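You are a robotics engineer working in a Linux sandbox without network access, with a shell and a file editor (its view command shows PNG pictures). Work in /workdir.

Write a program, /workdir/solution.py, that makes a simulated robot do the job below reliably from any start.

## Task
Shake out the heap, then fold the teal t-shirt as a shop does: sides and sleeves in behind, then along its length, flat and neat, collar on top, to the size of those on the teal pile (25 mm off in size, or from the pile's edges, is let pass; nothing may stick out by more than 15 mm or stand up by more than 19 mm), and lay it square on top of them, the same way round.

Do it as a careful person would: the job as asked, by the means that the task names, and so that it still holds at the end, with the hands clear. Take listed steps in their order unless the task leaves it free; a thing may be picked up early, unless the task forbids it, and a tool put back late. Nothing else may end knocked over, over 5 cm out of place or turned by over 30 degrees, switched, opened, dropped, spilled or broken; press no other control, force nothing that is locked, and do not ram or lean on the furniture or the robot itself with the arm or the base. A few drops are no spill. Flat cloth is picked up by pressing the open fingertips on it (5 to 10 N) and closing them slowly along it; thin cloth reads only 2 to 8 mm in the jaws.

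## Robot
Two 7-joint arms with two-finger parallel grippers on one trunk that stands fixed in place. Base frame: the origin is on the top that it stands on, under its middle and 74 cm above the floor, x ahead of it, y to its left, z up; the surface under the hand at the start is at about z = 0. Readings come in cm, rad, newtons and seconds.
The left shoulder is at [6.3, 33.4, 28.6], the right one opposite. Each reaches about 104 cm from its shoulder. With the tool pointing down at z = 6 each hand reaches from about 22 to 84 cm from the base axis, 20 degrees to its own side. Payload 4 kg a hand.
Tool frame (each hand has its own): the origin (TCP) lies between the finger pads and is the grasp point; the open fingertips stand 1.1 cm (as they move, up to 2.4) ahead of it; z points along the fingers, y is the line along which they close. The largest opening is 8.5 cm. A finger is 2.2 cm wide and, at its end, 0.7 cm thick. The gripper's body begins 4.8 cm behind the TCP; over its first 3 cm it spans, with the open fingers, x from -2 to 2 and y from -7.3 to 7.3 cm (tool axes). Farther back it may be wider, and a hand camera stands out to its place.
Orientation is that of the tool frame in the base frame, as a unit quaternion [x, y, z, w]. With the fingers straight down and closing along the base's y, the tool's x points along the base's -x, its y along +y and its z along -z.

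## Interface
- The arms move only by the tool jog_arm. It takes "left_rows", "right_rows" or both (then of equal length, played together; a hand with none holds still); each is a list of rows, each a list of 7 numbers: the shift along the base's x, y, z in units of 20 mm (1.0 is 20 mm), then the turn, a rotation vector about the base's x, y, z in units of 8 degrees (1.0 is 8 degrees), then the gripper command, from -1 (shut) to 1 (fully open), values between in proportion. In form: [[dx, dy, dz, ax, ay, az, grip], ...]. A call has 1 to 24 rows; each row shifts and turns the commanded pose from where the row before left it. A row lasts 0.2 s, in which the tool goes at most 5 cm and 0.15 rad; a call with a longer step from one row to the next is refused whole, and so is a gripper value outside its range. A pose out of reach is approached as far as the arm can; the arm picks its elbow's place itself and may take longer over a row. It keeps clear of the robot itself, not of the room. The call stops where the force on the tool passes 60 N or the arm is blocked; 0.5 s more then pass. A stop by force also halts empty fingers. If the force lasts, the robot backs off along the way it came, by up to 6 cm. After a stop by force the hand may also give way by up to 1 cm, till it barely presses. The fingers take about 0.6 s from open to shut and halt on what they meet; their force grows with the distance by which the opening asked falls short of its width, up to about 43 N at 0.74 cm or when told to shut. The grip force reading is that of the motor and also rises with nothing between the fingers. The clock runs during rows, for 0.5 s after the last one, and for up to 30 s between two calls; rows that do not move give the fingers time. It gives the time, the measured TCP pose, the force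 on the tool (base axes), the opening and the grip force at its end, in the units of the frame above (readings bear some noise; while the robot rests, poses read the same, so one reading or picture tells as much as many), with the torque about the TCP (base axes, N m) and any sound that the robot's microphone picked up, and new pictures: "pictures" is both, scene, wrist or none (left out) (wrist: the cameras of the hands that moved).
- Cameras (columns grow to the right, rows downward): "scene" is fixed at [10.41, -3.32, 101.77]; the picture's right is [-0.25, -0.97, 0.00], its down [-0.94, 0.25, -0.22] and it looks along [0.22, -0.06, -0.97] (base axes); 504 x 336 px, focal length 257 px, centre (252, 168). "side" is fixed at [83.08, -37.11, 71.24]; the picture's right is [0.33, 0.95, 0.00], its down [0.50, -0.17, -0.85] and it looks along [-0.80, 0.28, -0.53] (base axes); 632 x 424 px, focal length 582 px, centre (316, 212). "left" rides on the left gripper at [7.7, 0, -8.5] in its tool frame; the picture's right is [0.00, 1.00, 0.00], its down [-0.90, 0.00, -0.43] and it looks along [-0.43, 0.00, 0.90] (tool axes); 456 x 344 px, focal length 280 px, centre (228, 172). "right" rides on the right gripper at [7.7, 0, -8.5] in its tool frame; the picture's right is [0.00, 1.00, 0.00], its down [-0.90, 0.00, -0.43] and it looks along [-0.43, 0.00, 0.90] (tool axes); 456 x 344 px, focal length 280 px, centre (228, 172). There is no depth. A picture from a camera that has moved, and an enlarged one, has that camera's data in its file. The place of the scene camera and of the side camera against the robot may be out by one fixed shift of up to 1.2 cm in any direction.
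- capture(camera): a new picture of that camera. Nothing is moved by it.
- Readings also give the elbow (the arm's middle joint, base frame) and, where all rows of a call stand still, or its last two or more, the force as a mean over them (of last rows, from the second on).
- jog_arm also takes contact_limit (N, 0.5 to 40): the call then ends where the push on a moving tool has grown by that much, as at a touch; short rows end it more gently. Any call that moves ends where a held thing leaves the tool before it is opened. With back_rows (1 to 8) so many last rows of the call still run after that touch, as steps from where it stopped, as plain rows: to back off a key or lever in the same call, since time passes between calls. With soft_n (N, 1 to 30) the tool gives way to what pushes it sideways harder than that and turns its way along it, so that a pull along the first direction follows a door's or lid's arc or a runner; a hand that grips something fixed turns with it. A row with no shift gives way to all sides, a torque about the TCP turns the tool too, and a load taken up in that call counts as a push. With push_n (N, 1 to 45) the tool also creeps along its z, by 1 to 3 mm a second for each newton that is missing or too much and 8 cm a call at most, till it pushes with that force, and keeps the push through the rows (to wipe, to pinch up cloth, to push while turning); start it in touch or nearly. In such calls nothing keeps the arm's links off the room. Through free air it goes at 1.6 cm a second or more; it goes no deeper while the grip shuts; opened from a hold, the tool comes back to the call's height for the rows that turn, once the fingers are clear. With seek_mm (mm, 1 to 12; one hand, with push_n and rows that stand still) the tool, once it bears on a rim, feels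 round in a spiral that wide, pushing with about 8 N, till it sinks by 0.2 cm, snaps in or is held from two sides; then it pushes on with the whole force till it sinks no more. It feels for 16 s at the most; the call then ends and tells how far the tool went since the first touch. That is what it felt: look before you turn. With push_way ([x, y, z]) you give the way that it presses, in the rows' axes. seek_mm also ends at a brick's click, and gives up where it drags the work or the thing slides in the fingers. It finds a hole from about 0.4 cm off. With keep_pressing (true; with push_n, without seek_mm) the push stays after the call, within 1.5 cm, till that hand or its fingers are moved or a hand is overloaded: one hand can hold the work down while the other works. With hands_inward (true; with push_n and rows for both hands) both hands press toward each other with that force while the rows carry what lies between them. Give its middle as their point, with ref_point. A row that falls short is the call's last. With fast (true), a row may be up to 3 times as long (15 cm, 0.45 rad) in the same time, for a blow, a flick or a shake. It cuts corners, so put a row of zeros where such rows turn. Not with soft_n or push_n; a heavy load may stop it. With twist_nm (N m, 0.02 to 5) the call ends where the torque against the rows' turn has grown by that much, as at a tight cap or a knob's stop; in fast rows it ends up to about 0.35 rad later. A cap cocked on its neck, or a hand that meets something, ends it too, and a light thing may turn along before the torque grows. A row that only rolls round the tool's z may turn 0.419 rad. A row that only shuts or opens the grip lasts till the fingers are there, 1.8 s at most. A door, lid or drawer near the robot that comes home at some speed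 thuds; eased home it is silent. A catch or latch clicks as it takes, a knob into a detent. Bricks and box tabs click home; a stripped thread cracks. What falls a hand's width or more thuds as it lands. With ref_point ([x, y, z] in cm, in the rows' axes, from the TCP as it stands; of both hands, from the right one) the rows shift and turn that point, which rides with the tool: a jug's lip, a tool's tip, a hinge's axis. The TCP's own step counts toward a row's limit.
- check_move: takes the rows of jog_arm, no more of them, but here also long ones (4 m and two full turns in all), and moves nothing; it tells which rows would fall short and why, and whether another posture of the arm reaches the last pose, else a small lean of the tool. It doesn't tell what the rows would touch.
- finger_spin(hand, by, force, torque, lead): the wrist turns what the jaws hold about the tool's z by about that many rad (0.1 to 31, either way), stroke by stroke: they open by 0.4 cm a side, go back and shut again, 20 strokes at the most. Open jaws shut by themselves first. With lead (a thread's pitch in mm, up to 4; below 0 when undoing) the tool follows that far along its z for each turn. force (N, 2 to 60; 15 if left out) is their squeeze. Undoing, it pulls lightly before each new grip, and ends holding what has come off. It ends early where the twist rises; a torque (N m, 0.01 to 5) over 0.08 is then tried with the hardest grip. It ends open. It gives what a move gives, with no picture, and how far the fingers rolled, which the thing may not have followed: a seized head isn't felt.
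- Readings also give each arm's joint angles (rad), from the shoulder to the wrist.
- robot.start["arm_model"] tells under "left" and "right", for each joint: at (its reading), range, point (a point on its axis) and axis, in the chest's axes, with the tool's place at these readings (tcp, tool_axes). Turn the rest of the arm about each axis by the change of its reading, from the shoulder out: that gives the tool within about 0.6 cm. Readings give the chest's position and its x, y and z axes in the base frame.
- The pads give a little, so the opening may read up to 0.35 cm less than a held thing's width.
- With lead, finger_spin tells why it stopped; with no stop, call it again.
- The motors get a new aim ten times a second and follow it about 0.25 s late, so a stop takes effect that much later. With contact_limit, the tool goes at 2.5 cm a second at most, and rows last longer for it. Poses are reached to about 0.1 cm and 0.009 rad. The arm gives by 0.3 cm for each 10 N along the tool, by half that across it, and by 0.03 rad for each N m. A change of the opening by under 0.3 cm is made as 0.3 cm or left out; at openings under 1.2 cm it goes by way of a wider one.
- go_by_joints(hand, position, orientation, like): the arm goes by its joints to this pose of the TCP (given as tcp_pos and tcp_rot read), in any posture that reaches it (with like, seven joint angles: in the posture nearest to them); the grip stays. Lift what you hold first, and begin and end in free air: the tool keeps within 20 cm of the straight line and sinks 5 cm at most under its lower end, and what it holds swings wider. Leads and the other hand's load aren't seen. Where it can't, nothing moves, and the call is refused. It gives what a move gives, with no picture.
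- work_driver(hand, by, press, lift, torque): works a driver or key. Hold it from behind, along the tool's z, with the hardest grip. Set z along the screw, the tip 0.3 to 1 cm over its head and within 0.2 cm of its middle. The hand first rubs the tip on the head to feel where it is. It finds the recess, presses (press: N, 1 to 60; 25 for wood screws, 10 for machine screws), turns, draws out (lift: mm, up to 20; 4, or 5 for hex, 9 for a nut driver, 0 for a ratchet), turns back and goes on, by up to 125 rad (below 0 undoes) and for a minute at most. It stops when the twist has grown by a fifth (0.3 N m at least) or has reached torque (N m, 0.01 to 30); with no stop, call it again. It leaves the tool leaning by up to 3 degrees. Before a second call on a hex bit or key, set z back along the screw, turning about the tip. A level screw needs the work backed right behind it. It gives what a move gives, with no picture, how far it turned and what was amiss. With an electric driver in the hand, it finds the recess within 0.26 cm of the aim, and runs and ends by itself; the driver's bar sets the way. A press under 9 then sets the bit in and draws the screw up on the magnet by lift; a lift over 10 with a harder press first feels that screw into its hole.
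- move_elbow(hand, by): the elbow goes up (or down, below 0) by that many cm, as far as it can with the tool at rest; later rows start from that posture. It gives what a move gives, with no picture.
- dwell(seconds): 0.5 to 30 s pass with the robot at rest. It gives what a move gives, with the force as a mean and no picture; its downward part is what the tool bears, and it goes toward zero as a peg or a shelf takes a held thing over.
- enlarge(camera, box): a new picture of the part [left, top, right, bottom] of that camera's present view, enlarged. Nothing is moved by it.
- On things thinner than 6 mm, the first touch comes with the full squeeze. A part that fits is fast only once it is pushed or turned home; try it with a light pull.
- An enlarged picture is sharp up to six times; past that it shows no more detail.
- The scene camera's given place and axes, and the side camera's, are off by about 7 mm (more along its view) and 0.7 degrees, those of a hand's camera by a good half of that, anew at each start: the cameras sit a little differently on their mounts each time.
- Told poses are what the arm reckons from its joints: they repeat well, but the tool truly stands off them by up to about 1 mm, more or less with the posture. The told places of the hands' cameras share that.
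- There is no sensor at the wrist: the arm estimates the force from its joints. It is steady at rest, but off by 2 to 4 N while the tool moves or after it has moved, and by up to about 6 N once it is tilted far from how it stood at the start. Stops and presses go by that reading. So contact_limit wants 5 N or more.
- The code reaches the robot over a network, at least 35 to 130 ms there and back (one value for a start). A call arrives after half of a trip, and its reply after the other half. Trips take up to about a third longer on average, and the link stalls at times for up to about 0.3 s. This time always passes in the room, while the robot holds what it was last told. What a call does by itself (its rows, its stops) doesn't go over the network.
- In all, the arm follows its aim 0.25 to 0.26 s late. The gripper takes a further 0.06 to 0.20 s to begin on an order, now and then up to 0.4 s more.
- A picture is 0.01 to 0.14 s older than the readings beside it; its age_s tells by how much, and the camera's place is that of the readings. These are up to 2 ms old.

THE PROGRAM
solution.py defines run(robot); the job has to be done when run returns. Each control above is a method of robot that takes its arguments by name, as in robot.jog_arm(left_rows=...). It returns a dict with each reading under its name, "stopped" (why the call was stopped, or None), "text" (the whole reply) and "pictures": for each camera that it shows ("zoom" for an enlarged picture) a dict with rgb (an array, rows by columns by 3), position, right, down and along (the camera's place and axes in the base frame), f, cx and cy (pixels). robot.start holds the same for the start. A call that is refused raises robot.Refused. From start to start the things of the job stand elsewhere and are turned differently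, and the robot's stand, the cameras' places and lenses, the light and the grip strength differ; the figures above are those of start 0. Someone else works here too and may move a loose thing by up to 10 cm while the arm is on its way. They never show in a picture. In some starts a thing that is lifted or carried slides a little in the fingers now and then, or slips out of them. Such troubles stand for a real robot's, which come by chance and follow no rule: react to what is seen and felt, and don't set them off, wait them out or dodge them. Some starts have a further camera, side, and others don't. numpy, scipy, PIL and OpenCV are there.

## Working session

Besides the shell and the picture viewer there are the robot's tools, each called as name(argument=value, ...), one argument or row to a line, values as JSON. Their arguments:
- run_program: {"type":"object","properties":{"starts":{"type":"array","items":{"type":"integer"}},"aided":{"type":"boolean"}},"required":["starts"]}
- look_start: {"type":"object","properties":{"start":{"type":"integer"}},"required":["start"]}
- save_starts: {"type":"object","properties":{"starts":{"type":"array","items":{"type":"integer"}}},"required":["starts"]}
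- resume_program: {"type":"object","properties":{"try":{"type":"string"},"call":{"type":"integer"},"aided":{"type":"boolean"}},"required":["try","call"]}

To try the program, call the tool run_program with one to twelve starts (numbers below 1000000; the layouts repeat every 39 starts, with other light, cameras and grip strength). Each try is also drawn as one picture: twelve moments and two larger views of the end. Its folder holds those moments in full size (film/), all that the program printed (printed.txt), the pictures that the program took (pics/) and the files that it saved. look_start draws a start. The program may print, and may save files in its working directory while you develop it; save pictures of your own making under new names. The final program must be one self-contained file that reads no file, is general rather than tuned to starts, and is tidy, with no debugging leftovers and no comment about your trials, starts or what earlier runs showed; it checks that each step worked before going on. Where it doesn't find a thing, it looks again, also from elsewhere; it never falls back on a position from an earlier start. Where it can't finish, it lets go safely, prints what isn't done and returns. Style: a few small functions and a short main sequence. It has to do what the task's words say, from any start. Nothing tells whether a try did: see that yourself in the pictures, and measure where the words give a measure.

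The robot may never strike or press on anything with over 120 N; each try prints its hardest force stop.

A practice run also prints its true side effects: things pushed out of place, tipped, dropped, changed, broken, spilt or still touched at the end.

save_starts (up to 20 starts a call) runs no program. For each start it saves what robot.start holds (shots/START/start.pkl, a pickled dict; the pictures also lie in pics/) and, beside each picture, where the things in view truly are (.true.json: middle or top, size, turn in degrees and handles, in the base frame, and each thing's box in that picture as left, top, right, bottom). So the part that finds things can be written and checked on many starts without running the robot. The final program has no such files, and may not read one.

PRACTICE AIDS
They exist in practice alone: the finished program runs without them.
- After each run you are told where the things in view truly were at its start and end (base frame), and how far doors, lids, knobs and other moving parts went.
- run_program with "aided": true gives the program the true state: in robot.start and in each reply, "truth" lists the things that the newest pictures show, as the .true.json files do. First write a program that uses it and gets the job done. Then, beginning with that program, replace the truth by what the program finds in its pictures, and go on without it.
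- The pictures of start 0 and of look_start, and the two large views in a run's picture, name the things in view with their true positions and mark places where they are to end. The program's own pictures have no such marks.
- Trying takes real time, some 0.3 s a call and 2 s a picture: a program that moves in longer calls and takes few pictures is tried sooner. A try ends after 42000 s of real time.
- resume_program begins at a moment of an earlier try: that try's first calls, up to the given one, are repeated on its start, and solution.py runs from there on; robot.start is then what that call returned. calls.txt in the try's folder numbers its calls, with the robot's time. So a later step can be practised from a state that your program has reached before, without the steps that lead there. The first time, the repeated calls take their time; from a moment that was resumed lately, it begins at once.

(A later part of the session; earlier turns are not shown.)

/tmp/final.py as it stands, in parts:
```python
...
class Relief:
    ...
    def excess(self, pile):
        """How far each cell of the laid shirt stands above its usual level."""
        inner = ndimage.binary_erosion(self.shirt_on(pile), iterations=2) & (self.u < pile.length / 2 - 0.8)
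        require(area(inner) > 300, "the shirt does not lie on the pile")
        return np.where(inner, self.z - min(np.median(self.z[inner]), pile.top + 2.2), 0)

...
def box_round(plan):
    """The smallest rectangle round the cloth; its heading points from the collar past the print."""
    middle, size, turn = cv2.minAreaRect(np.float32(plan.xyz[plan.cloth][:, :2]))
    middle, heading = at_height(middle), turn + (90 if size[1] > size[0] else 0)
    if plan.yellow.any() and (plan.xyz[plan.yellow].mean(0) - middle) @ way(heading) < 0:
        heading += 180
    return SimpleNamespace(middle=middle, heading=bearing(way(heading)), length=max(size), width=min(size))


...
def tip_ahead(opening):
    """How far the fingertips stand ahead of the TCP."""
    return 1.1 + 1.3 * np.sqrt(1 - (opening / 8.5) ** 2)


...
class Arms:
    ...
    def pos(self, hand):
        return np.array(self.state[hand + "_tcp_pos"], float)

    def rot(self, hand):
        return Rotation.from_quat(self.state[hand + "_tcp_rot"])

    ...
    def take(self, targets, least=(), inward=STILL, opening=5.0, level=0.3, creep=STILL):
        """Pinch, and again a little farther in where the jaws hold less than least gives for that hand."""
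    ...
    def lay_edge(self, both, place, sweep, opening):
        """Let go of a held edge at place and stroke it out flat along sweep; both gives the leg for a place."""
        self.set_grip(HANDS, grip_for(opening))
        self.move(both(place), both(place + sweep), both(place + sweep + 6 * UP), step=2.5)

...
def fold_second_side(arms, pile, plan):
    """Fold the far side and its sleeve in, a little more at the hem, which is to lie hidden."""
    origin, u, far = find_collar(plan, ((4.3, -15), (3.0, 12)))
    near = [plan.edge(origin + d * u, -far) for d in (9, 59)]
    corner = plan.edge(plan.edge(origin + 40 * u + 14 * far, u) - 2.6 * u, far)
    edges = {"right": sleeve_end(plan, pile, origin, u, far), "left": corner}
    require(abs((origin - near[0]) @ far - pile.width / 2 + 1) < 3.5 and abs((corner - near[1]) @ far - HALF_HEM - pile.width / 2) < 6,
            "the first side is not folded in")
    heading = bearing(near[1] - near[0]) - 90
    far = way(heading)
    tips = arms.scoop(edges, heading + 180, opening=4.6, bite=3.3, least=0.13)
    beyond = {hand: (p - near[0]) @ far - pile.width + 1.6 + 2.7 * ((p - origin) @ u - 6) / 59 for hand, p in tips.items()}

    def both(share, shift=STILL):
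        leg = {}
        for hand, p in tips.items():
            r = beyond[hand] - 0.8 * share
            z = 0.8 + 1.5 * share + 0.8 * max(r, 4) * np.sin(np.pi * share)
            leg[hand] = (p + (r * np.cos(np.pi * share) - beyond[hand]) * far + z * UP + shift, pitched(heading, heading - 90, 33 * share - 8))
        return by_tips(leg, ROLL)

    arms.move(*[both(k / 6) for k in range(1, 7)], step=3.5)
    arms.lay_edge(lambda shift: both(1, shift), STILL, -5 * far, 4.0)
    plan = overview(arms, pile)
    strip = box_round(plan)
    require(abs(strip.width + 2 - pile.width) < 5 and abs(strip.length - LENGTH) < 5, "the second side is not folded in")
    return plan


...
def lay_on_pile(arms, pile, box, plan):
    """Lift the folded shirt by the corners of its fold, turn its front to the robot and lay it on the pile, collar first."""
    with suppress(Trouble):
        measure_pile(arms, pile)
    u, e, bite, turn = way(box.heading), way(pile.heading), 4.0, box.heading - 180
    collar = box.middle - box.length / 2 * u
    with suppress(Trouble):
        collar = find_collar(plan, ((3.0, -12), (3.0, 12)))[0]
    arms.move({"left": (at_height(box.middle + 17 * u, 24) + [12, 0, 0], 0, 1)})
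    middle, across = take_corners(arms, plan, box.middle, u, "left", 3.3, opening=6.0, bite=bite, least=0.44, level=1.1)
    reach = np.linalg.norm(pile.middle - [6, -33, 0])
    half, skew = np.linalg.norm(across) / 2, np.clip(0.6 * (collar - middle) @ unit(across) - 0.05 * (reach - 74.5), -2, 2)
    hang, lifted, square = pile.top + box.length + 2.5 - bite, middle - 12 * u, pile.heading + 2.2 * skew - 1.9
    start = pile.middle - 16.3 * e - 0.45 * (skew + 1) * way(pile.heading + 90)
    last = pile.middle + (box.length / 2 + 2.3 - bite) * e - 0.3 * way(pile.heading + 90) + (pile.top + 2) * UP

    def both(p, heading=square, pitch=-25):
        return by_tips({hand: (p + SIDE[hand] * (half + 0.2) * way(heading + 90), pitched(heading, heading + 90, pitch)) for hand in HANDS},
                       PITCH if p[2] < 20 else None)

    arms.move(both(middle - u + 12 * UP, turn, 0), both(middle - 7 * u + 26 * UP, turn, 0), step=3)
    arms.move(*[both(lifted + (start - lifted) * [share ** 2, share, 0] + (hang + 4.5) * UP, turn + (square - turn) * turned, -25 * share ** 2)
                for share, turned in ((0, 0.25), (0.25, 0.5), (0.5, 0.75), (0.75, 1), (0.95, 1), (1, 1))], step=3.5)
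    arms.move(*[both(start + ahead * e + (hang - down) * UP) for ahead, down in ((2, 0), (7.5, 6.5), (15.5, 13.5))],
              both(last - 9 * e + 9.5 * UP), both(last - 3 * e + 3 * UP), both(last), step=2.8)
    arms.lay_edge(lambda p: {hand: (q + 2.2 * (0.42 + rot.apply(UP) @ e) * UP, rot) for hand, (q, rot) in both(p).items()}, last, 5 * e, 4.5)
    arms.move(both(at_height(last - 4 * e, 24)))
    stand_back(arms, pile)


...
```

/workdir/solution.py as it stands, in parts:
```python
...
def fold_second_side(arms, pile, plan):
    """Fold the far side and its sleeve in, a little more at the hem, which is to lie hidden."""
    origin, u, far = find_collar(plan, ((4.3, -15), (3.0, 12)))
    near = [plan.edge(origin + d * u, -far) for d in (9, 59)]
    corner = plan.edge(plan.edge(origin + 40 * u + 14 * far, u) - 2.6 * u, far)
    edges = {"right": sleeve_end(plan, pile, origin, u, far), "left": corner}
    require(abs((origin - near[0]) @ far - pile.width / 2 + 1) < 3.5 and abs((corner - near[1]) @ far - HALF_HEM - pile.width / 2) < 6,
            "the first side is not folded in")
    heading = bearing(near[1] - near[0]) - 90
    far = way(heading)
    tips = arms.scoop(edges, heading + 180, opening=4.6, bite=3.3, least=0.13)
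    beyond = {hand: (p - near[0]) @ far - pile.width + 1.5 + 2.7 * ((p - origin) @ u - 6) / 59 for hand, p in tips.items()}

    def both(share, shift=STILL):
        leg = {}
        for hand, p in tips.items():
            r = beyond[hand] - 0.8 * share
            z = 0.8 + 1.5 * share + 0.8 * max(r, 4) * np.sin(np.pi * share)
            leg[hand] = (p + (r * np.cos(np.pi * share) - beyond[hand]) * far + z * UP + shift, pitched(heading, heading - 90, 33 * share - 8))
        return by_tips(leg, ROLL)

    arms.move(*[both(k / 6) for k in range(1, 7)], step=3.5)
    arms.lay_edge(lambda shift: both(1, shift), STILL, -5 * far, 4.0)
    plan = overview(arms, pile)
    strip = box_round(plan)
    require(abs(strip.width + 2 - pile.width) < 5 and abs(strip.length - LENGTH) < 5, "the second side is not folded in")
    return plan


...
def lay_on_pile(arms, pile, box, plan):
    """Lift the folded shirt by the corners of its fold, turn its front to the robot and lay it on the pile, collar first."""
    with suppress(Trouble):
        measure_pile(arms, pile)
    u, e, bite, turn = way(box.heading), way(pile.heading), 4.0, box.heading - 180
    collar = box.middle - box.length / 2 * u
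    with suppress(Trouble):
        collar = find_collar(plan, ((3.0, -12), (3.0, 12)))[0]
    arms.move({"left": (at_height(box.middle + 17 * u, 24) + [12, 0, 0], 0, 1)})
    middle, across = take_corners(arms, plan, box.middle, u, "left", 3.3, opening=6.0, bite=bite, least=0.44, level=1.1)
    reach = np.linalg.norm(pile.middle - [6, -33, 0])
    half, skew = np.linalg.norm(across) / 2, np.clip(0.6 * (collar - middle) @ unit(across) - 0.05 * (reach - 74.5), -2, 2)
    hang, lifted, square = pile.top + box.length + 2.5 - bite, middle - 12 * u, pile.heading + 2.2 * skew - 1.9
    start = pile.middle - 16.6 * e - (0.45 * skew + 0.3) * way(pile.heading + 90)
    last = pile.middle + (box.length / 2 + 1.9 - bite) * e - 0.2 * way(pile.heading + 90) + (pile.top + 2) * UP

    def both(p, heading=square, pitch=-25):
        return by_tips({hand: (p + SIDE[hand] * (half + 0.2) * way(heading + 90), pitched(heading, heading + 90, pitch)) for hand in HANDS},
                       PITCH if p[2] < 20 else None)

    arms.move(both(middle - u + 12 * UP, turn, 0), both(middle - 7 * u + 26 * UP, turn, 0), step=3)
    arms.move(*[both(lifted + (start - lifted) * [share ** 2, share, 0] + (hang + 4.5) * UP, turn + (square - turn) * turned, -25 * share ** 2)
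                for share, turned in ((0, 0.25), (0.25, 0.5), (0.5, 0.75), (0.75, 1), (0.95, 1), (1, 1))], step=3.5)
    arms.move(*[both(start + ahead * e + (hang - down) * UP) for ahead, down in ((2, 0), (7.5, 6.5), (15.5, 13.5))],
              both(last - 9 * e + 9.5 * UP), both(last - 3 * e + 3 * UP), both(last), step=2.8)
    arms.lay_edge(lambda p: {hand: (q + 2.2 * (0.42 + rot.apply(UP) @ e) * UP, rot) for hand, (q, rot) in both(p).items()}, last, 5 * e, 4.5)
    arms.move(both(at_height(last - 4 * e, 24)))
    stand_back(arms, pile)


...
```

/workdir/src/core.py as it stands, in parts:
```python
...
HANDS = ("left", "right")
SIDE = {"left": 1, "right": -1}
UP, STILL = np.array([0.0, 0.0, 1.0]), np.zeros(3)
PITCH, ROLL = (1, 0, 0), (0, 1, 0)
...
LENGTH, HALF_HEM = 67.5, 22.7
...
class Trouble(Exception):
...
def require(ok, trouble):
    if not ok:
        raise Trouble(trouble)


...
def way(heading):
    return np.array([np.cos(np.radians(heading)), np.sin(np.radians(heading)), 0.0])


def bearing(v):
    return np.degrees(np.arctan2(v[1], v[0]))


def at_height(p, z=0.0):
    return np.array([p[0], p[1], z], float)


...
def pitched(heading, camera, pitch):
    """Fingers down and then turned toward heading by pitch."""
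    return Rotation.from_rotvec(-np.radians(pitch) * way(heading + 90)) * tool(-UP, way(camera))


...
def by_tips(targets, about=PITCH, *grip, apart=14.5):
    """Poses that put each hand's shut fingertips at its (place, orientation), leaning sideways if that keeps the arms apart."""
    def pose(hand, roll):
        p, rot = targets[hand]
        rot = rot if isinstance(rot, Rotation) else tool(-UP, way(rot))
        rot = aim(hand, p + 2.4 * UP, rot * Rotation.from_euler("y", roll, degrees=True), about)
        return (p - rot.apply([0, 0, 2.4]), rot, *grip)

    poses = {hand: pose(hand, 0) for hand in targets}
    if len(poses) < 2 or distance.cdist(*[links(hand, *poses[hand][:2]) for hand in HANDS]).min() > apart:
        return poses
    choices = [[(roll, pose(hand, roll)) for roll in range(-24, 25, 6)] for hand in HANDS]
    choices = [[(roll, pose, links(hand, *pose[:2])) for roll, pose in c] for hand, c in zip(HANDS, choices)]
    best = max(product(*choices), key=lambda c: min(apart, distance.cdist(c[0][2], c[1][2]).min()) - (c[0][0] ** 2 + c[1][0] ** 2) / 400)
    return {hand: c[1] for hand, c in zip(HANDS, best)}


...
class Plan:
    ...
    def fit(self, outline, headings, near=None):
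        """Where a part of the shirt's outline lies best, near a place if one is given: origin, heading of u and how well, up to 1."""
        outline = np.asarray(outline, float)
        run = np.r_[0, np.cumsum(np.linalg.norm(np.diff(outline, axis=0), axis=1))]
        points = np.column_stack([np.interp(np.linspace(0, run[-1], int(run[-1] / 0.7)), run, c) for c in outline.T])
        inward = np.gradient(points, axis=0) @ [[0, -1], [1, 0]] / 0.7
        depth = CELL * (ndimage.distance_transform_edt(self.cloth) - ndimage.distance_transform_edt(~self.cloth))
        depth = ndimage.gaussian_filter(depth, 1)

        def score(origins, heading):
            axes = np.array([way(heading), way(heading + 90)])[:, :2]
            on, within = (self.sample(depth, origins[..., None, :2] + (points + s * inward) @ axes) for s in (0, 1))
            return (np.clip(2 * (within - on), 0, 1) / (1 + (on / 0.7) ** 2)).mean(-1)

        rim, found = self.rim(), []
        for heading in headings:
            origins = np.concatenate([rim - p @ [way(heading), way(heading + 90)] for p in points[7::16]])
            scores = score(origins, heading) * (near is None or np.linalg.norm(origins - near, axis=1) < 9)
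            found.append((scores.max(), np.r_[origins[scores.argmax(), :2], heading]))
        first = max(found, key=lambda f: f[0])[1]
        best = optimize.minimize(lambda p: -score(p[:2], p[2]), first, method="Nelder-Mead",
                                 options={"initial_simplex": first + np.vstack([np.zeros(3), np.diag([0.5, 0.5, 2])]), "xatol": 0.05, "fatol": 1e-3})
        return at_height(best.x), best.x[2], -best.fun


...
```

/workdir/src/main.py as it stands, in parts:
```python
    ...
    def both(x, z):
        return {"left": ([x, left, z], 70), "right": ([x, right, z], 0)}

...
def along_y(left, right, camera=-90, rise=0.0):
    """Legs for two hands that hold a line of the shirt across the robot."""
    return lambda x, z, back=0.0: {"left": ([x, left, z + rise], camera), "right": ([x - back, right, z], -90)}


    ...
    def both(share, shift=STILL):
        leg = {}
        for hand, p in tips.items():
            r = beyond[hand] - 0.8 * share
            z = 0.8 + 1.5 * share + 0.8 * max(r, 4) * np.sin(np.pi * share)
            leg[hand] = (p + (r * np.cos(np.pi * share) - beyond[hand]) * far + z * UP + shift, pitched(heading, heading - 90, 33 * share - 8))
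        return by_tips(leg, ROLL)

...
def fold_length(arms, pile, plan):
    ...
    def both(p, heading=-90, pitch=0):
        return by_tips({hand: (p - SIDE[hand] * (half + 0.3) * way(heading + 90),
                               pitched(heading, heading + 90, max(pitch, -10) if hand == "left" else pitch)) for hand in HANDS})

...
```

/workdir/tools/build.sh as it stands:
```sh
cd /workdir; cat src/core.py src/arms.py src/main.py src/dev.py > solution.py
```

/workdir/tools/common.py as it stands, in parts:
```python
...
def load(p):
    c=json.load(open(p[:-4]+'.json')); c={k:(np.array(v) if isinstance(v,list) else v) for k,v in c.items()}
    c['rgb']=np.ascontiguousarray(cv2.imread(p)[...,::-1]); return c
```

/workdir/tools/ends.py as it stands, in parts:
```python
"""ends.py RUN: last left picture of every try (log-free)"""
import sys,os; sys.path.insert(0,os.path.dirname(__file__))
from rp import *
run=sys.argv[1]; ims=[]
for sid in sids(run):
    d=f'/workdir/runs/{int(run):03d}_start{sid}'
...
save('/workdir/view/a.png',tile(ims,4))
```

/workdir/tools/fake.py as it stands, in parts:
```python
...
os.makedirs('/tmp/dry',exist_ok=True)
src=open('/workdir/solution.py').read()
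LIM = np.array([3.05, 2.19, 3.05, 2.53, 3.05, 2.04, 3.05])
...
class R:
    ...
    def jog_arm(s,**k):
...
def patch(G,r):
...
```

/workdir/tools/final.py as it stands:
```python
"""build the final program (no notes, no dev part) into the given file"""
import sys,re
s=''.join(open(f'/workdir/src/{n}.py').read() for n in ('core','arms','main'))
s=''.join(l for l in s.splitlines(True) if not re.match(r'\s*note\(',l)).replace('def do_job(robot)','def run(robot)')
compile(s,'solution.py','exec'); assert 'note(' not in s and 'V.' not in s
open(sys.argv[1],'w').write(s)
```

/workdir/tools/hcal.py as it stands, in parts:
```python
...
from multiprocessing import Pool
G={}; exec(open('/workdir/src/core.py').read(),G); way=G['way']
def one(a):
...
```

```bash
cd /workdir; for f in core arms main; do awk -v f=$f 'length>126 && !/note\(/{print f":"NR": "$0}' src/$f.py; done
```

```text
core:111:     """Poses that put each hand's shut fingertips at its (place, orientation), leaning sideways if that keeps the arms apart."""
core:123:     best = max(product(*choices), key=lambda c: min(apart, distance.cdist(c[0][2], c[1][2]).min()) - (c[0][0] ** 2 + c[1][0] ** 2) / 400)
core:167:     cols, rows = (np.float32(pic[c] - 0.5 + pic["f"] * (d @ pic[axis]) / depth) for c, axis in (("cx", "right"), ("cy", "down")))
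core:225:         """Where a part of the shirt's outline lies best, near a place if one is given: origin, heading of u and how well, up to 1."""
core:245:                                  options={"initial_simplex": first + np.vstack([np.zeros(3), np.diag([0.5, 0.5, 2])]), "xatol": 0.05, "fatol": 1e-3})
core:312:     cloth[rows, cols] = (np.linalg.norm(points[:, :2] - to_holder[:2], axis=1) < 24) & (points[:, 2] + pic["position"][2] > 15)
arms:48:             self.state = self.robot.go_by_joints(hand=hand, position=[float(c) for c in p], orientation=aimed.as_quat().tolist(),
arms:67:         self.state = self.robot.jog_arm(**{hand + "_rows": np.array(r, float).tolist() for hand, r in rows.items()}, **options)
arms:72:         require(may_stop or not self.state["stopped"] or "left the tool" in self.state["stopped"] and not self.laden, self.state["stopped"])
arms:141:         above, poses = (by_tips({hand: (at_height(p, level + tip_ahead(opening) + z), rot) for hand, (p, rot) in targets.items()}, ROLL)
arms:181:         self.move({hand: (self.pos(hand) + 6 * UP,) for hand in hands}, {hand: (self.pos(hand) + [6.4, 0, 16], 0) for hand in hands}, step=2.5)
main:25:     pile = arms.search("left", ([38, 26, 70], [46, 8, 70], [34, 44, 70], [50, 26, 70]), lambda pic: box_round(Plan(pic, 3.0).keep_pile()))
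main:88:     arms.move({holder: (at_height(arms.pos(holder), 22),)}, *[{holder: ([x, -8 * side, z], 30 * side)} for x, z in ((44, 60), (45, 99))])
main:111:     """Shake the shirt by the held place and the one farthest from it, lay it down toward the robot and free the right hand."""
main:154:     arms.move({"right": (p + [-3, -6, 18], heading - 190), "left": ([33, left, 26], 70)}, along_y(left, left - 54, 70, 1.5)(44, 59))
main:159:     """Shake the shirt by the held line and draw it over the table's far edge, so that it lies flat with that line near the robot."""
main:164:     arms.move(both(pile.far + 8, 54), both(pile.far + 9, 27), both(pile.far - 11, 20), both(x + 3, 7, back), both(x, 3.5, back))
main:170:     """Pinch the flat shirt at the shoulder, half from its middle, and at the hem, nearer to it by taper, and lift that line."""
main:180:     arms.take({"left": (hem, bearing(-u)), "right": (shoulder, bearing(-u))}, {"left": 0.265 if half < 18 else 0.21}, -1.5 * u)
main:220:     require(abs((origin - near[0]) @ far - pile.width / 2 + 1) < 3.5 and abs((corner - near[1]) @ far - HALF_HEM - pile.width / 2) < 6,
main:232:             leg[hand] = (p + (r * np.cos(np.pi * share) - beyond[hand]) * far + z * UP + shift, pitched(heading, heading - 90, 33 * share - 8))
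main:245:     """Take the end that lies from middle along u, side_in from its corners; gives the middle between the hands and the way from right to left."""
main:262:     middle, across = take_corners(arms, hem, low, unit(low - high), "right", 2.7, opening=4.0, bite=3.2, least=0.14, level=0.6)
main:268:                                pitched(heading, heading + 90, max(pitch, -10) if hand == "left" else pitch)) for hand in HANDS})
main:287:     require(abs(box.length - pile.length) < 5 and abs(box.width + 1.5 - pile.width) < 5, "the folded shirt is not of the pile's size")
main:315:         return by_tips({hand: (p + SIDE[hand] * (half + 0.2) * way(heading + 90), pitched(heading, heading + 90, pitch)) for hand in HANDS},
main:319:     arms.move(*[both(lifted + (start - lifted) * [share ** 2, share, 0] + (hang + 4.5) * UP, turn + (square - turn) * turned, -25 * share ** 2)
main:325:     arms.lay_edge(lambda p: {hand: (q + 2.2 * (0.42 + rot.apply(UP) @ e) * UP, rot) for hand, (q, rot) in both(p).items()}, last, 5 * e, 4.5)
main:362:         arms.pat("left", [(at_height(1.025 * relief.xyz[c] - 0.025 * pile.middle, pile.top + 0.9), pile.heading - (0 if across else 90))
main:386:     bulge = max((edge - np.polyval(np.polyfit(range(len(edge)), edge, 1), range(len(edge)))).max() for edge in (left, right, end))
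```

```bash
cd /workdir; cat > tools/calls_hash.py <<'E'
import sys,hashlib,json,numpy as np
sids=sys.argv[1:]; sys.argv=sys.argv[:1]
exec(open('/workdir/tools/fake.py').read())
for sid in map(int,sids):
    G={}; exec(src,G); r=R(sid); patch(G,r); log=[]
    for n in ('jog_arm','go_by_joints'):
        def w(f):
            def call(**k): log.append({a:np.round(np.array(b,float),4).tolist() for a,b in k.items()}); return f(**k)
            return call
        setattr(r,n,w(getattr(r,n)))
    G['run'](r); print(sid,len(log),hashlib.md5(json.dumps(log).replace('-0.0','0.0').encode()).hexdigest())
E
python tools/calls_hash.py 0 6 30; python - <<'E'
def edit(p,pairs):
    s=open(p).read()
    for a,b in pairs:
        assert s.count(a)==1,(a,s.count(a)); s=s.replace(a,b)
    open(p,'w').write(s)
edit('src/core.py',[
("at its (place, orientation), leaning sideways if that keeps the arms apart.","at its (place, orientation), leaning so as to keep the arms apart."),
("""    poses = {hand: pose(hand, 0) for hand in targets}
""","""    def merit(pair):
        return min(apart, distance.cdist(pair[0][2], pair[1][2]).min()) - (pair[0][0] ** 2 + pair[1][0] ** 2) / 400

    poses = {hand: pose(hand, 0) for hand in targets}
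"""),
("""    best = max(product(*choices), key=lambda c: min(apart, distance.cdist(c[0][2], c[1][2]).min()) - (c[0][0] ** 2 + c[1][0] ** 2) / 400)
    return {hand: c[1] for hand, c in zip(HANDS, best)}""","""    return {hand: c[1] for hand, c in zip(HANDS, max(product(*choices), key=merit))}"""),
(""" / depth) for c, axis in""",""" / depth)
                  for c, axis in"""),
('''"""Where a part of the shirt's outline lies best, near a place if one is given: origin, heading of u and how well, up to 1."""''',
 '''"""Where a part of the shirt's outline lies best, near a place if given: origin, heading of u and a score up to 1."""'''),
("""        best = optimize.minimize(""","""        simplex = first + np.vstack([np.zeros(3), np.diag([0.5, 0.5, 2])])
        best = optimize.minimize("""),
('"initial_simplex": first + np.vstack([np.zeros(3), np.diag([0.5, 0.5, 2])]),','"initial_simplex": simplex,'),
("""    cloth[rows, cols] = (np.linalg.norm(points[:, :2] - to_holder[:2], axis=1) < 24) & (""","""    under_hand = np.linalg.norm(points[:, :2] - to_holder[:2], axis=1) < 24
    cloth[rows, cols] = under_hand & ("""),
])
edit('src/arms.py',[
(""" orientation=aimed.as_quat().tolist(),
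                                                 like=""","""
                                                 orientation=aimed.as_quat().tolist(), like="""),
("""        self.state = self.robot.jog_arm(**{hand + "_rows": np.array(r, float).tolist() for hand, r in rows.items()}, **options)
""","""        options.update({hand + "_rows": np.array(r, float).tolist() for hand, r in rows.items()})
        self.state = self.robot.jog_arm(**options)
"""),
("""        require(may_stop or not self.state["stopped"] or "left the tool" in self.state["stopped"] and not self.laden, self.state["stopped"])""",
"""        stopped = self.state["stopped"]
        require(may_stop or not stopped or "left the tool" in stopped and not self.laden, stopped)"""),
("""        above, poses = (by_tips({hand: (at_height(p, level + tip_ahead(opening) + z), rot) for hand, (p, rot) in targets.items()}, ROLL)
                        for z in (4.0, -2.0))""","""        above, poses = (by_tips({hand: (at_height(p, z), rot) for hand, (p, rot) in targets.items()}, ROLL)
                        for z in level + tip_ahead(opening) + np.array([4.0, -2.0]))"""),
("""for hand in hands}, {hand: (self.pos(hand) + [6.4""","""for hand in hands},
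                  {hand: (self.pos(hand) + [6.4"""),
])
edit('src/main.py',[
("""[50, 26, 70]), lambda pic""","""[50, 26, 70]),
                       lambda pic"""),
("""22),)}, *[{holder: ([x, -8""","""22),)},
              *[{holder: ([x, -8"""),
("Shake the shirt by the held place and the one farthest from it, lay it down toward the robot and free the right hand.","Shake the shirt by the held place and the one farthest from it, lay it down and free the right hand."),
("""26], 70)}, along_y(""","""26], 70)},
              along_y("""),
("Shake the shirt by the held line and draw it over the table's far edge, so that it lies flat with that line near the robot.","Shake the shirt by the held line and draw it flat over the table's far edge, till that line is near the robot."),
("""both(pile.far - 11, 20), both(x + 3""","""both(pile.far - 11, 20),
              both(x + 3"""),
("Pinch the flat shirt at the shoulder, half from its middle, and at the hem, nearer to it by taper, and lift that line.","Pinch the flat shirt at the shoulder, half from its middle, and at the hem, nearer by taper, and lift that line."),
("""    arms.take({"left": (hem, bearing(-u)), "right": (shoulder, bearing(-u))}, {"left": 0.265 if half < 18 else 0.21}, -1.5 * u)""",
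"""    both_layers = {"left": 0.265 if half < 18 else 0.21}
    arms.take({"left": (hem, bearing(-u)), "right": (shoulder, bearing(-u))}, both_layers, -1.5 * u)"""),
("""    require(abs((origin - near[0]) @ far - pile.width / 2 + 1) < 3.5 and abs((corner - near[1]) @ far - HALF_HEM - pile.width / 2) < 6,
            "the first""","""    require(abs((origin - near[0]) @ far - pile.width / 2 + 1) < 3.5
            and abs((corner - near[1]) @ far - HALF_HEM - pile.width / 2) < 6, "the first"""),
("""z * UP + shift, pitched(""","""z * UP + shift,
                         pitched("""),
('''side_in from its corners; gives the middle between the hands and the way from right to left."""''','''side_in from its corners.

    Gives the middle between the hands and the way from the right one to the left.
    """'''),
(""""right", 2.7, opening=4.0""",""""right", 2.7,
                                  opening=4.0"""),
("""        return by_tips({hand: (p - SIDE[hand] * (half + 0.3) * way(heading + 90),
                               pitched(heading, heading + 90, max(pitch, -10) if hand == "left" else pitch)) for hand in HANDS})""",
"""        return by_tips({hand: (p - SIDE[hand] * (half + 0.3) * way(heading + 90), pitched(heading, heading + 90, tilt))
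                        for hand, tilt in zip(HANDS, (max(pitch, -10), pitch))})"""),
("""pile.width) < 5, "the folded shirt is not""","""pile.width) < 5,
            "the folded shirt is not"""),
("""pitched(heading, heading + 90, pitch)) for hand in HANDS},
                       PITCH if""","""pitched(heading, heading + 90, pitch))
                        for hand in HANDS}, PITCH if"""),
("""(hang + 4.5) * UP, turn + (square""","""(hang + 4.5) * UP,
                     turn + (square"""),
("""    arms.lay_edge(lambda p: {hand: (q + 2.2 * (0.42 + rot.apply(UP) @ e) * UP, rot) for hand, (q, rot) in both(p).items()}, last, 5 * e, 4.5)""",
"""    arms.lay_edge(lambda p: {hand: (q + 2.2 * (0.42 + rot.apply(UP) @ e) * UP, rot) for hand, (q, rot) in both(p).items()},
                  last, 5 * e, 4.5)"""),
("""pile.top + 0.9), pile.heading - (0 if across else 90))
                          for across""","""pile.top + 0.9),
                           pile.heading - (0 if across else 90)) for across"""),
("""1), range(len(edge)))).max() for edge in""","""1), range(len(edge)))).max()
                for edge in"""),
])
E
python tools/final.py solution.py; python tools/calls_hash.py 0 6 30; awk 'length>126' solution.py | wc -l; rm -rf old/src27; cp -r src old/src27; grep -n "open(\|note\|import" solution.py; md5sum solution.py
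```

```text
0
6:from contextlib import suppress
7:from itertools import product
8:from types import SimpleNamespace
10:import cv2
11:import numpy as np
12:from scipy import ndimage, optimize
13:from scipy.spatial import distance
14:from scipy.spatial.transform import Rotation
aa6b9105aee87e88e0e360489744021a  solution.pyTraceback (most recent call last):
  File "/workdir/tools/calls_hash.py", line 11, in <module>
    G['run'](r); print(sid,len(log),hashlib.md5(json.dumps(log).replace('-0.0','0.0').encode()).hexdigest())
    ~~~~~~~~^^^
  File "<string>", line 972, in run
  File "<string>", line 925, in put_down
  File "<string>", line 390, in park
  File "<string>", line 384, in go
  File "/workdir/tools/calls_hash.py", line 8, in call
    def call(**k): log.append({a:np.round(np.array(b,float),4).tolist() for a,b in k.items()}); return f(**k)
                                          ~~~~~~~~^^^^^^^^^
ValueError: could not convert string to float: 'left'
Traceback (most recent call last):
  File "/workdir/tools/calls_hash.py", line 11, in <module>
    G['run'](r); print(sid,len(log),hashlib.md5(json.dumps(log).replace('-0.0','0.0').encode()).hexdigest())
    ~~~~~~~~^^^
  File "<string>", line 994, in run
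  File "<string>", line 947, in put_down
  File "<string>", line 395, in park
  File "<string>", line 389, in go
  File "/workdir/tools/calls_hash.py", line 8, in call
    def call(**k): log.append({a:np.round(np.array(b,float),4).tolist() for a,b in k.items()}); return f(**k)
                                          ~~~~~~~~^^^^^^^^^
ValueError: could not convert string to float: 'left'
```

```bash
cd /workdir; sed -i "s/for a,b in k.items()})/for a,b in k.items() if a!='hand'})/" tools/calls_hash.py; cp solution.py /tmp/keep.py; python - <<'E'
s=open('/tmp/final.py').read()
for a,b in [("- pile.width + 1.6 + 2.7","- pile.width + 1.5 + 2.7"),
("pile.middle - 16.3 * e - 0.45 * (skew + 1) *","pile.middle - 16.6 * e - (0.45 * skew + 0.3) *"),
("(box.length / 2 + 2.3 - bite) * e - 0.3 * way","(box.length / 2 + 1.9 - bite) * e - 0.2 * way"),
("(90 if size[1] > size[0] else 0)\n","""(90 if size[1] > size[0] else 0)
    u, v = np.dot([way(heading), way(heading + 90)], (plan.xyz[plan.cloth] - middle).T)
    body = abs(u) < max(size) / 3
    heading += np.degrees(np.arctan(np.polyfit(u[body], v[body], 1)[0]))
""")]:
    assert s.count(a)==1; s=s.replace(a,b)
open('/workdir/solution.py','w').write(s)
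E
python tools/calls_hash.py 0 6 30 | grep -v "^Not"; cp /tmp/keep.py solution.py; python tools/calls_hash.py 0 6 30 | grep -v "^Not"; md5sum solution.py; python - <<'E'
import pickle,time,numpy as np
G={}; exec(open('/workdir/solution.py').read(),G)
R=pickle.load(open('/workdir/old/surveys26.pkl','rb')); last={r[0]:r for r in R}
for sid,r in last.items():
    t=time.time(); r[8].print=8.7; rel=G['Relief'](r[7],r[8]); print(sid,r[2],round(rel.excess(r[8]).max(),1),G['faults'](rel,r[8]),round(time.time()-t,2))
E
```

```text
0 181 0dbcf3814e5d6375fbc1573526a81bb1
6 182 91decfcbfca442dfdd6391632b922c95
30 181 884a1c69211293dd9389254ba14e06d0
0 181 f7094145c971b9e3065fa75a15a3ad3f
6 182 d1a811f3beab7cacd4b6e6e75b03f6fe
30 181 52837b999c17d08e4589ce59201266c5
aa6b9105aee87e88e0e360489744021a  solution.py
315 7.4 0.7 [] 0.52
317 7.0 0.6 [] 0.42
322 7.3 0.8 [] 0.42
324 7.1 0.7 [] 0.41
326 7.1 0.8 [] 0.42
329 7.0 1.5 [] 0.45
330 6.8 0.7 [] 0.43
335 7.1 1.3 [] 0.43
339 7.1 0.9 [] 0.42
343 7.0 0.7 [] 0.41
348 7.4 0.9 [] 0.45
350 7.0 0.8 [] 0.42
```

```bash
cd /workdir; sed -i "s/json.dumps(log)/json.dumps(log,sort_keys=True)/" tools/calls_hash.py; python - <<'E'
s=open('/tmp/final.py').read()
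for a,b in [("- pile.width + 1.6 + 2.7","- pile.width + 1.5 + 2.7"),
("pile.middle - 16.3 * e - 0.45 * (skew + 1) *","pile.middle - 16.6 * e - (0.45 * skew + 0.3) *"),
("(box.length / 2 + 2.3 - bite) * e - 0.3 * way","(box.length / 2 + 1.9 - bite) * e - 0.2 * way"),
("(90 if size[1] > size[0] else 0)\n","""(90 if size[1] > size[0] else 0)
    u, v = np.dot([way(heading), way(heading + 90)], (plan.xyz[plan.cloth] - middle).T)
    body = abs(u) < max(size) / 3
    heading += np.degrees(np.arctan(np.polyfit(u[body], v[body], 1)[0]))
""")]:
    assert s.count(a)==1; s=s.replace(a,b)
open('/workdir/solution.py','w').write(s)
E
python tools/calls_hash.py 0 6 30 | grep -v "^Not"; cp /tmp/keep.py solution.py; python tools/calls_hash.py 0 6 30 | grep -v "^Not"; md5sum solution.py
```

```text
0 181 1ab45eb07f1534d8be0b45894cf9246b
6 182 cf567548559bdd15af6a18a264d8fcf1
30 181 6d09cf65607e4f381634d43b73789571
0 181 1ab45eb07f1534d8be0b45894cf9246b
6 182 cf567548559bdd15af6a18a264d8fcf1
30 181 6d09cf65607e4f381634d43b73789571
aa6b9105aee87e88e0e360489744021a  solution.py
```

run_program(
  starts=[351,353,357,364,370,372,373,377,379,381,384,388],
  aided=false,
)

```text
start 351: the program ran to its end; ended at 536 s after 209 calls; force stops 0; side effects: none; picture: runs/027_start351/film.png
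truly, at the start (base frame, cm): teal t-shirt middle [18.2, -11.7, 4.4], its own corners (two of the hem, then the upper outer ends) [[27.6, -12.3, 0.4], [16.8, -13.4, 0.2], [28.1, -0.1, 1.2], [24.1, -18.6, 0.1]], the middle of its top edge [7.7, -6.9, 0.4], 12% lying open; folded teal t-shirt middle [36.8, 24.4, 2.9], turned 90.0 degrees; folded teal t-shirt middle [35.1, 25.3, 0.9], turned 87.0 degrees
truly, at the end (base frame, cm): teal t-shirt middle [39.3, 24.8, 5.0], its own corners (two of the hem, then the upper outer ends) [[26.7, 16.8, 4.1], [27.6, 36.6, 4.4], [30.7, 27.5, 4.4], [29.9, 26.1, 4.9]], the middle of its top edge [20.0, 22.6, 4.1], 30% lying open
The shirt lies folded on the pile.

start 353: the program ran to its end; ended at 588 s after 227 calls; force stops 0; side effects: none; picture: runs/027_start353/film.png
truly, at the start (base frame, cm): teal t-shirt middle [21.3, 5.7, 4.4], its own corners (two of the hem, then the upper outer ends) [[30.7, 6.4, 0.4], [20.2, 3.8, 0.2], [29.5, 18.5, 1.2], [28.1, -0.4, 0.1]], the middle of its top edge [10.3, 9.0, 0.4], 12% lying open; folded teal t-shirt middle [46.4, 39.9, 2.9], turned 94.0 degrees; folded teal t-shirt middle [44.7, 40.2, 0.9], turned 91.0 degrees
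truly, at the end (base frame, cm): teal t-shirt middle [49.2, 41.7, 5.0], its own corners (two of the hem, then the upper outer ends) [[36.9, 34.9, 4.1], [35.8, 50.6, 4.7], [39.2, 43.2, 4.2], [40.8, 42.5, 5.5]], the middle of its top edge [31.1, 39.7, 4.1], 30% lying open
The shirt lies folded on the pile.

start 357: the program ran to its end; ended at 507 s after 204 calls; force stops 0; side effects: none; picture: runs/027_start357/film.png
truly, at the start (base frame, cm): teal t-shirt middle [25.0, 5.4, 4.4], its own corners (two of the hem, then the upper outer ends) [[34.4, 5.2, 0.4], [23.7, 3.6, 0.2], [34.3, 17.4, 1.2], [31.2, -1.3, 0.1]], the middle of its top edge [14.3, 9.6, 0.4], 12% lying open; folded teal t-shirt middle [52.2, 39.5, 2.9], turned 91.0 degrees; folded teal t-shirt middle [50.4, 40.1, 0.9], turned 89.0 degrees
truly, at the end (base frame, cm): teal t-shirt middle [54.1, 38.8, 5.2], its own corners (two of the hem, then the upper outer ends) [[41.7, 31.0, 4.1], [42.5, 46.3, 4.3], [45.9, 35.1, 4.9], [43.4, 37.6, 4.0]], the middle of its top edge [35.2, 39.2, 4.1], 29% lying open
The shirt lies folded on the pile.

start 364: the program ran to its end; ended at 569 s after 228 calls; force stops 0; side effects: none; picture: runs/027_start364/film.png
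truly, at the start (base frame, cm): teal t-shirt middle [53.2, -28.9, 4.4], its own corners (two of the hem, then the upper outer ends) [[54.0, -38.2, 0.3], [51.4, -27.8, 0.2], [65.7, -36.9, 1.2], [47.3, -35.7, 0.1]], the middle of its top edge [56.4, -17.9, 0.5], 12% lying open; folded teal t-shirt middle [49.8, 22.3, 2.9], turned 97.0 degrees; folded teal t-shirt middle [48.1, 22.3, 0.9], turned 94.0 degrees
truly, at the end (base frame, cm): teal t-shirt middle [52.0, 23.5, 5.0], its own corners (two of the hem, then the upper outer ends) [[41.7, 13.3, 4.3], [39.6, 31.5, 4.1], [43.9, 22.0, 4.5], [41.3, 23.5, 4.8]], the middle of its top edge [33.1, 23.0, 4.1], 31% lying open
The shirt lies folded on the pile.

start 370: the program ran to its end; ended at 520 s after 206 calls; force stops 0; side effects: none; picture: runs/027_start370/film.png
truly, at the start (base frame, cm): teal t-shirt middle [17.0, 4.4, 4.4], its own corners (two of the hem, then the upper outer ends) [[26.3, 2.4, 0.4], [15.5, 2.9, 0.2], [28.5, 14.4, 1.2], [21.8, -3.3, 0.1]], the middle of its top edge [7.4, 10.7, 0.4], 12% lying open; folded teal t-shirt middle [41.4, 40.4, 2.9], turned 93.0 degrees; folded teal t-shirt middle [39.7, 40.7, 0.9], turned 91.0 degrees
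truly, at the end (base frame, cm): teal t-shirt middle [44.3, 41.0, 5.0], its own corners (two of the hem, then the upper outer ends) [[32.1, 30.6, 4.1], [31.7, 49.2, 4.6], [35.7, 44.8, 4.5], [33.2, 41.2, 4.5]], the middle of its top edge [25.5, 40.1, 4.1], 30% lying open
The shirt lies folded on the pile.

start 372: the program ran to its end; ended at 644 s after 258 calls; force stops 0; side effects: none; picture: runs/027_start372/film.png
truly, at the start (base frame, cm): teal t-shirt middle [22.0, -16.5, 4.4], its own corners (two of the hem, then the upper outer ends) [[31.3, -18.2, 0.4], [20.5, -18.1, 0.2], [33.1, -6.2, 1.2], [27.0, -24.1, 0.1]], the middle of its top edge [12.2, -10.5, 0.4], 12% lying open
truly, at the end (base frame, cm): teal t-shirt middle [40.6, 20.4, 5.1], its own corners (two of the hem, then the upper outer ends) [[27.3, 8.3, 4.2], [33.6, 32.1, 4.1], [31.6, 23.4, 4.9], [29.2, 21.8, 4.0]], the middle of its top edge [21.8, 23.9, 4.1], 31% lying open
The shirt lies folded on the pile.

start 373: the program ran to its end; ended at 518 s after 212 calls; force stops 0; side effects: none; picture: runs/027_start373/film.png
truly, at the start (base frame, cm): teal t-shirt middle [23.0, -16.1, 4.4], its own corners (two of the hem, then the upper outer ends) [[32.0, -13.3, 0.4], [22.4, -18.2, 0.2], [28.0, -1.8, 1.2], [31.0, -20.5, 0.1]], the middle of its top edge [11.5, -15.4, 0.4], 12% lying open; folded teal t-shirt middle [40.2, 19.7, 2.9], turned 90.0 degrees; folded teal t-shirt middle [38.5, 20.5, 0.9], turned 88.0 degrees
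truly, at the end (base frame, cm): teal t-shirt middle [43.5, 19.6, 5.0], its own corners (two of the hem, then the upper outer ends) [[30.5, 12.9, 4.1], [31.4, 28.8, 4.3], [34.7, 18.7, 4.9], [33.6, 23.4, 5.2]], the middle of its top edge [26.1, 20.9, 4.1], 29% lying open
The shirt lies folded on the pile.

start 377: the program ran to its end; ended at 583 s after 226 calls; force stops 0; side effects: none; picture: runs/027_start377/film.png
truly, at the start (base frame, cm): teal t-shirt middle [26.1, 4.7, 4.4], its own corners (two of the hem, then the upper outer ends) [[35.5, 4.0, 0.4], [24.7, 3.0, 0.2], [36.1, 16.1, 1.2], [31.8, -2.3, 0.1]], the middle of its top edge [15.7, 9.7, 0.4], 12% lying open; folded teal t-shirt middle [50.7, 39.1, 2.9], turned 89.0 degrees; folded teal t-shirt middle [49.0, 40.0, 0.9], turned 87.0 degrees
truly, at the end (base frame, cm): teal t-shirt middle [53.9, 39.3, 5.1], its own corners (two of the hem, then the upper outer ends) [[43.5, 32.8, 4.1], [44.5, 51.6, 4.2], [46.4, 39.5, 4.4], [45.2, 41.9, 5.2]], the middle of its top edge [34.5, 40.3, 4.1], 30% lying open
Not done: the outline is off by 2.0 cm

start 379: the program ran to its end; ended at 490 s after 207 calls; force stops 0; side effects: none; picture: runs/027_start379/film.png
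truly, at the start (base frame, cm): teal t-shirt middle [24.2, -10.3, 4.4], its own corners (two of the hem, then the upper outer ends) [[33.5, -11.8, 0.4], [22.6, -11.9, 0.2], [35.1, 0.2, 1.2], [29.3, -17.8, 0.1]], the middle of its top edge [14.2, -4.5, 0.4], 12% lying open; folded teal t-shirt middle [47.2, 24.5, 2.9], turned 91.0 degrees; folded teal t-shirt middle [45.4, 25.1, 0.9], turned 89.0 degrees
truly, at the end (base frame, cm): teal t-shirt middle [49.2, 25.3, 5.1], its own corners (two of the hem, then the upper outer ends) [[38.8, 18.0, 4.1], [40.1, 33.6, 4.7], [41.0, 22.4, 4.8], [37.6, 28.2, 4.4]], the middle of its top edge [30.1, 26.1, 4.1], 30% lying open
The shirt lies folded on the pile.

start 381: the program ran to its end; ended at 495 s after 203 calls; force stops 0; side effects: none; picture: runs/027_start381/film.png
truly, at the start (base frame, cm): teal t-shirt middle [28.5, -6.2, 4.4], its own corners (two of the hem, then the upper outer ends) [[37.6, -3.8, 0.4], [27.7, -8.3, 0.2], [34.3, 7.8, 1.2], [36.2, -11.0, 0.1]], the middle of its top edge [17.1, -4.9, 0.4], 12% lying open; folded teal t-shirt middle [48.3, 29.9, 2.9], turned 81.0 degrees; folded teal t-shirt middle [46.9, 31.1, 0.9], turned 79.0 degrees
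truly, at the end (base frame, cm): teal t-shirt middle [51.9, 29.6, 5.0], its own corners (two of the hem, then the upper outer ends) [[38.7, 25.8, 4.1], [39.7, 38.0, 4.7], [43.4, 30.8, 5.0], [42.7, 34.0, 5.2]], the middle of its top edge [34.5, 33.1, 4.1], 29% lying open
The shirt lies folded on the pile.

start 384: the program ran to its end; ended at 561 s after 225 calls; force stops 0; side effects: none; picture: runs/027_start384/film.png
truly, at the start (base frame, cm): teal t-shirt middle [19.6, -5.0, 4.4], its own corners (two of the hem, then the upper outer ends) [[28.9, -6.0, 0.4], [18.1, -6.6, 0.2], [30.0, 6.1, 1.2], [25.1, -12.2, 0.1]], the middle of its top edge [9.4, 0.3, 0.4], 12% lying open; folded teal t-shirt middle [40.5, 29.3, 2.9], turned 89.0 degrees; folded teal t-shirt middle [38.8, 30.3, 0.9], turned 86.0 degrees
truly, at the end (base frame, cm): teal t-shirt middle [43.8, 29.2, 4.9], its own corners (two of the hem, then the upper outer ends) [[31.0, 20.4, 4.6], [33.2, 37.8, 4.1], [36.7, 28.7, 4.4], [33.6, 32.0, 5.3]], the middle of its top edge [25.2, 29.6, 4.1], 30% lying open
The shirt lies folded on the pile.

start 388: the program ran to its end; ended at 559 s after 224 calls; force stops 0; side effects: none; picture: runs/027_start388/film.png
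truly, at the start (base frame, cm): teal t-shirt middle [22.5, -5.5, 4.4], its own corners (two of the hem, then the upper outer ends) [[31.1, -1.6, 0.4], [22.1, -7.6, 0.2], [25.9, 9.3, 1.2], [31.0, -8.8, 0.1]], the middle of its top edge [11.0, -6.1, 0.4], 12% lying open; folded teal t-shirt middle [42.2, 29.5, 2.9], turned 91.0 degrees; folded teal t-shirt middle [40.4, 30.1, 0.9], turned 89.0 degrees
truly, at the end (base frame, cm): teal t-shirt middle [43.3, 31.9, 5.0], its own corners (two of the hem, then the upper outer ends) [[30.7, 22.0, 4.3], [32.2, 43.1, 3.7], [35.1, 30.8, 4.4], [32.9, 31.6, 4.3]], the middle of its top edge [25.4, 34.2, 4.1], 30% lying open
The shirt lies folded on the pile.
```

```bash
cd /workdir; md5sum solution.py; ls -d runs/027*; ls runs/027_start388 runs/027_start388/film; ls runs/027_start388/pics/*.png | xargs -n1 basename | tr '\n' ' '; python tools/ends.py 27
```

```text
aa6b9105aee87e88e0e360489744021a  solution.py
runs/027_start351
runs/027_start353
runs/027_start357
runs/027_start364
runs/027_start370
runs/027_start372
runs/027_start373
runs/027_start377
runs/027_start379
runs/027_start381
runs/027_start384
runs/027_start388
runs/027_start388:
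calls.txt
film
film.png
pics
printed.txt
solution.py

runs/027_start388/film:
00_0s.png
01_30s.png
02_55s.png
03_80s.png
04_106s.png
05_137s.png
06_187s.png
07_234s.png
08_296s.png
09_374s.png
10_472s.png
11_559s.png
000_left.png 000_right.png 000_scene.png 000_side.png 006_left.png 012_left.png 015_left.png 017_left.png 022_right.png 026_right.png 041_left.png 044_left.png 056_right.png 075_left.png 078_right.png 095_left.png 100_right.png 116_left.png 120_right.png 135_right.png 138_left.png 147_right.png 154_left.png 156_left.png 158_left.png 160_left.png 194_left.png 196_left.png 208_left.png 210_left.png 220_left.png 222_left.png 234_left.png 236_left.png 244_left.png 246_left.png 257_left.png 259_left.png 
```

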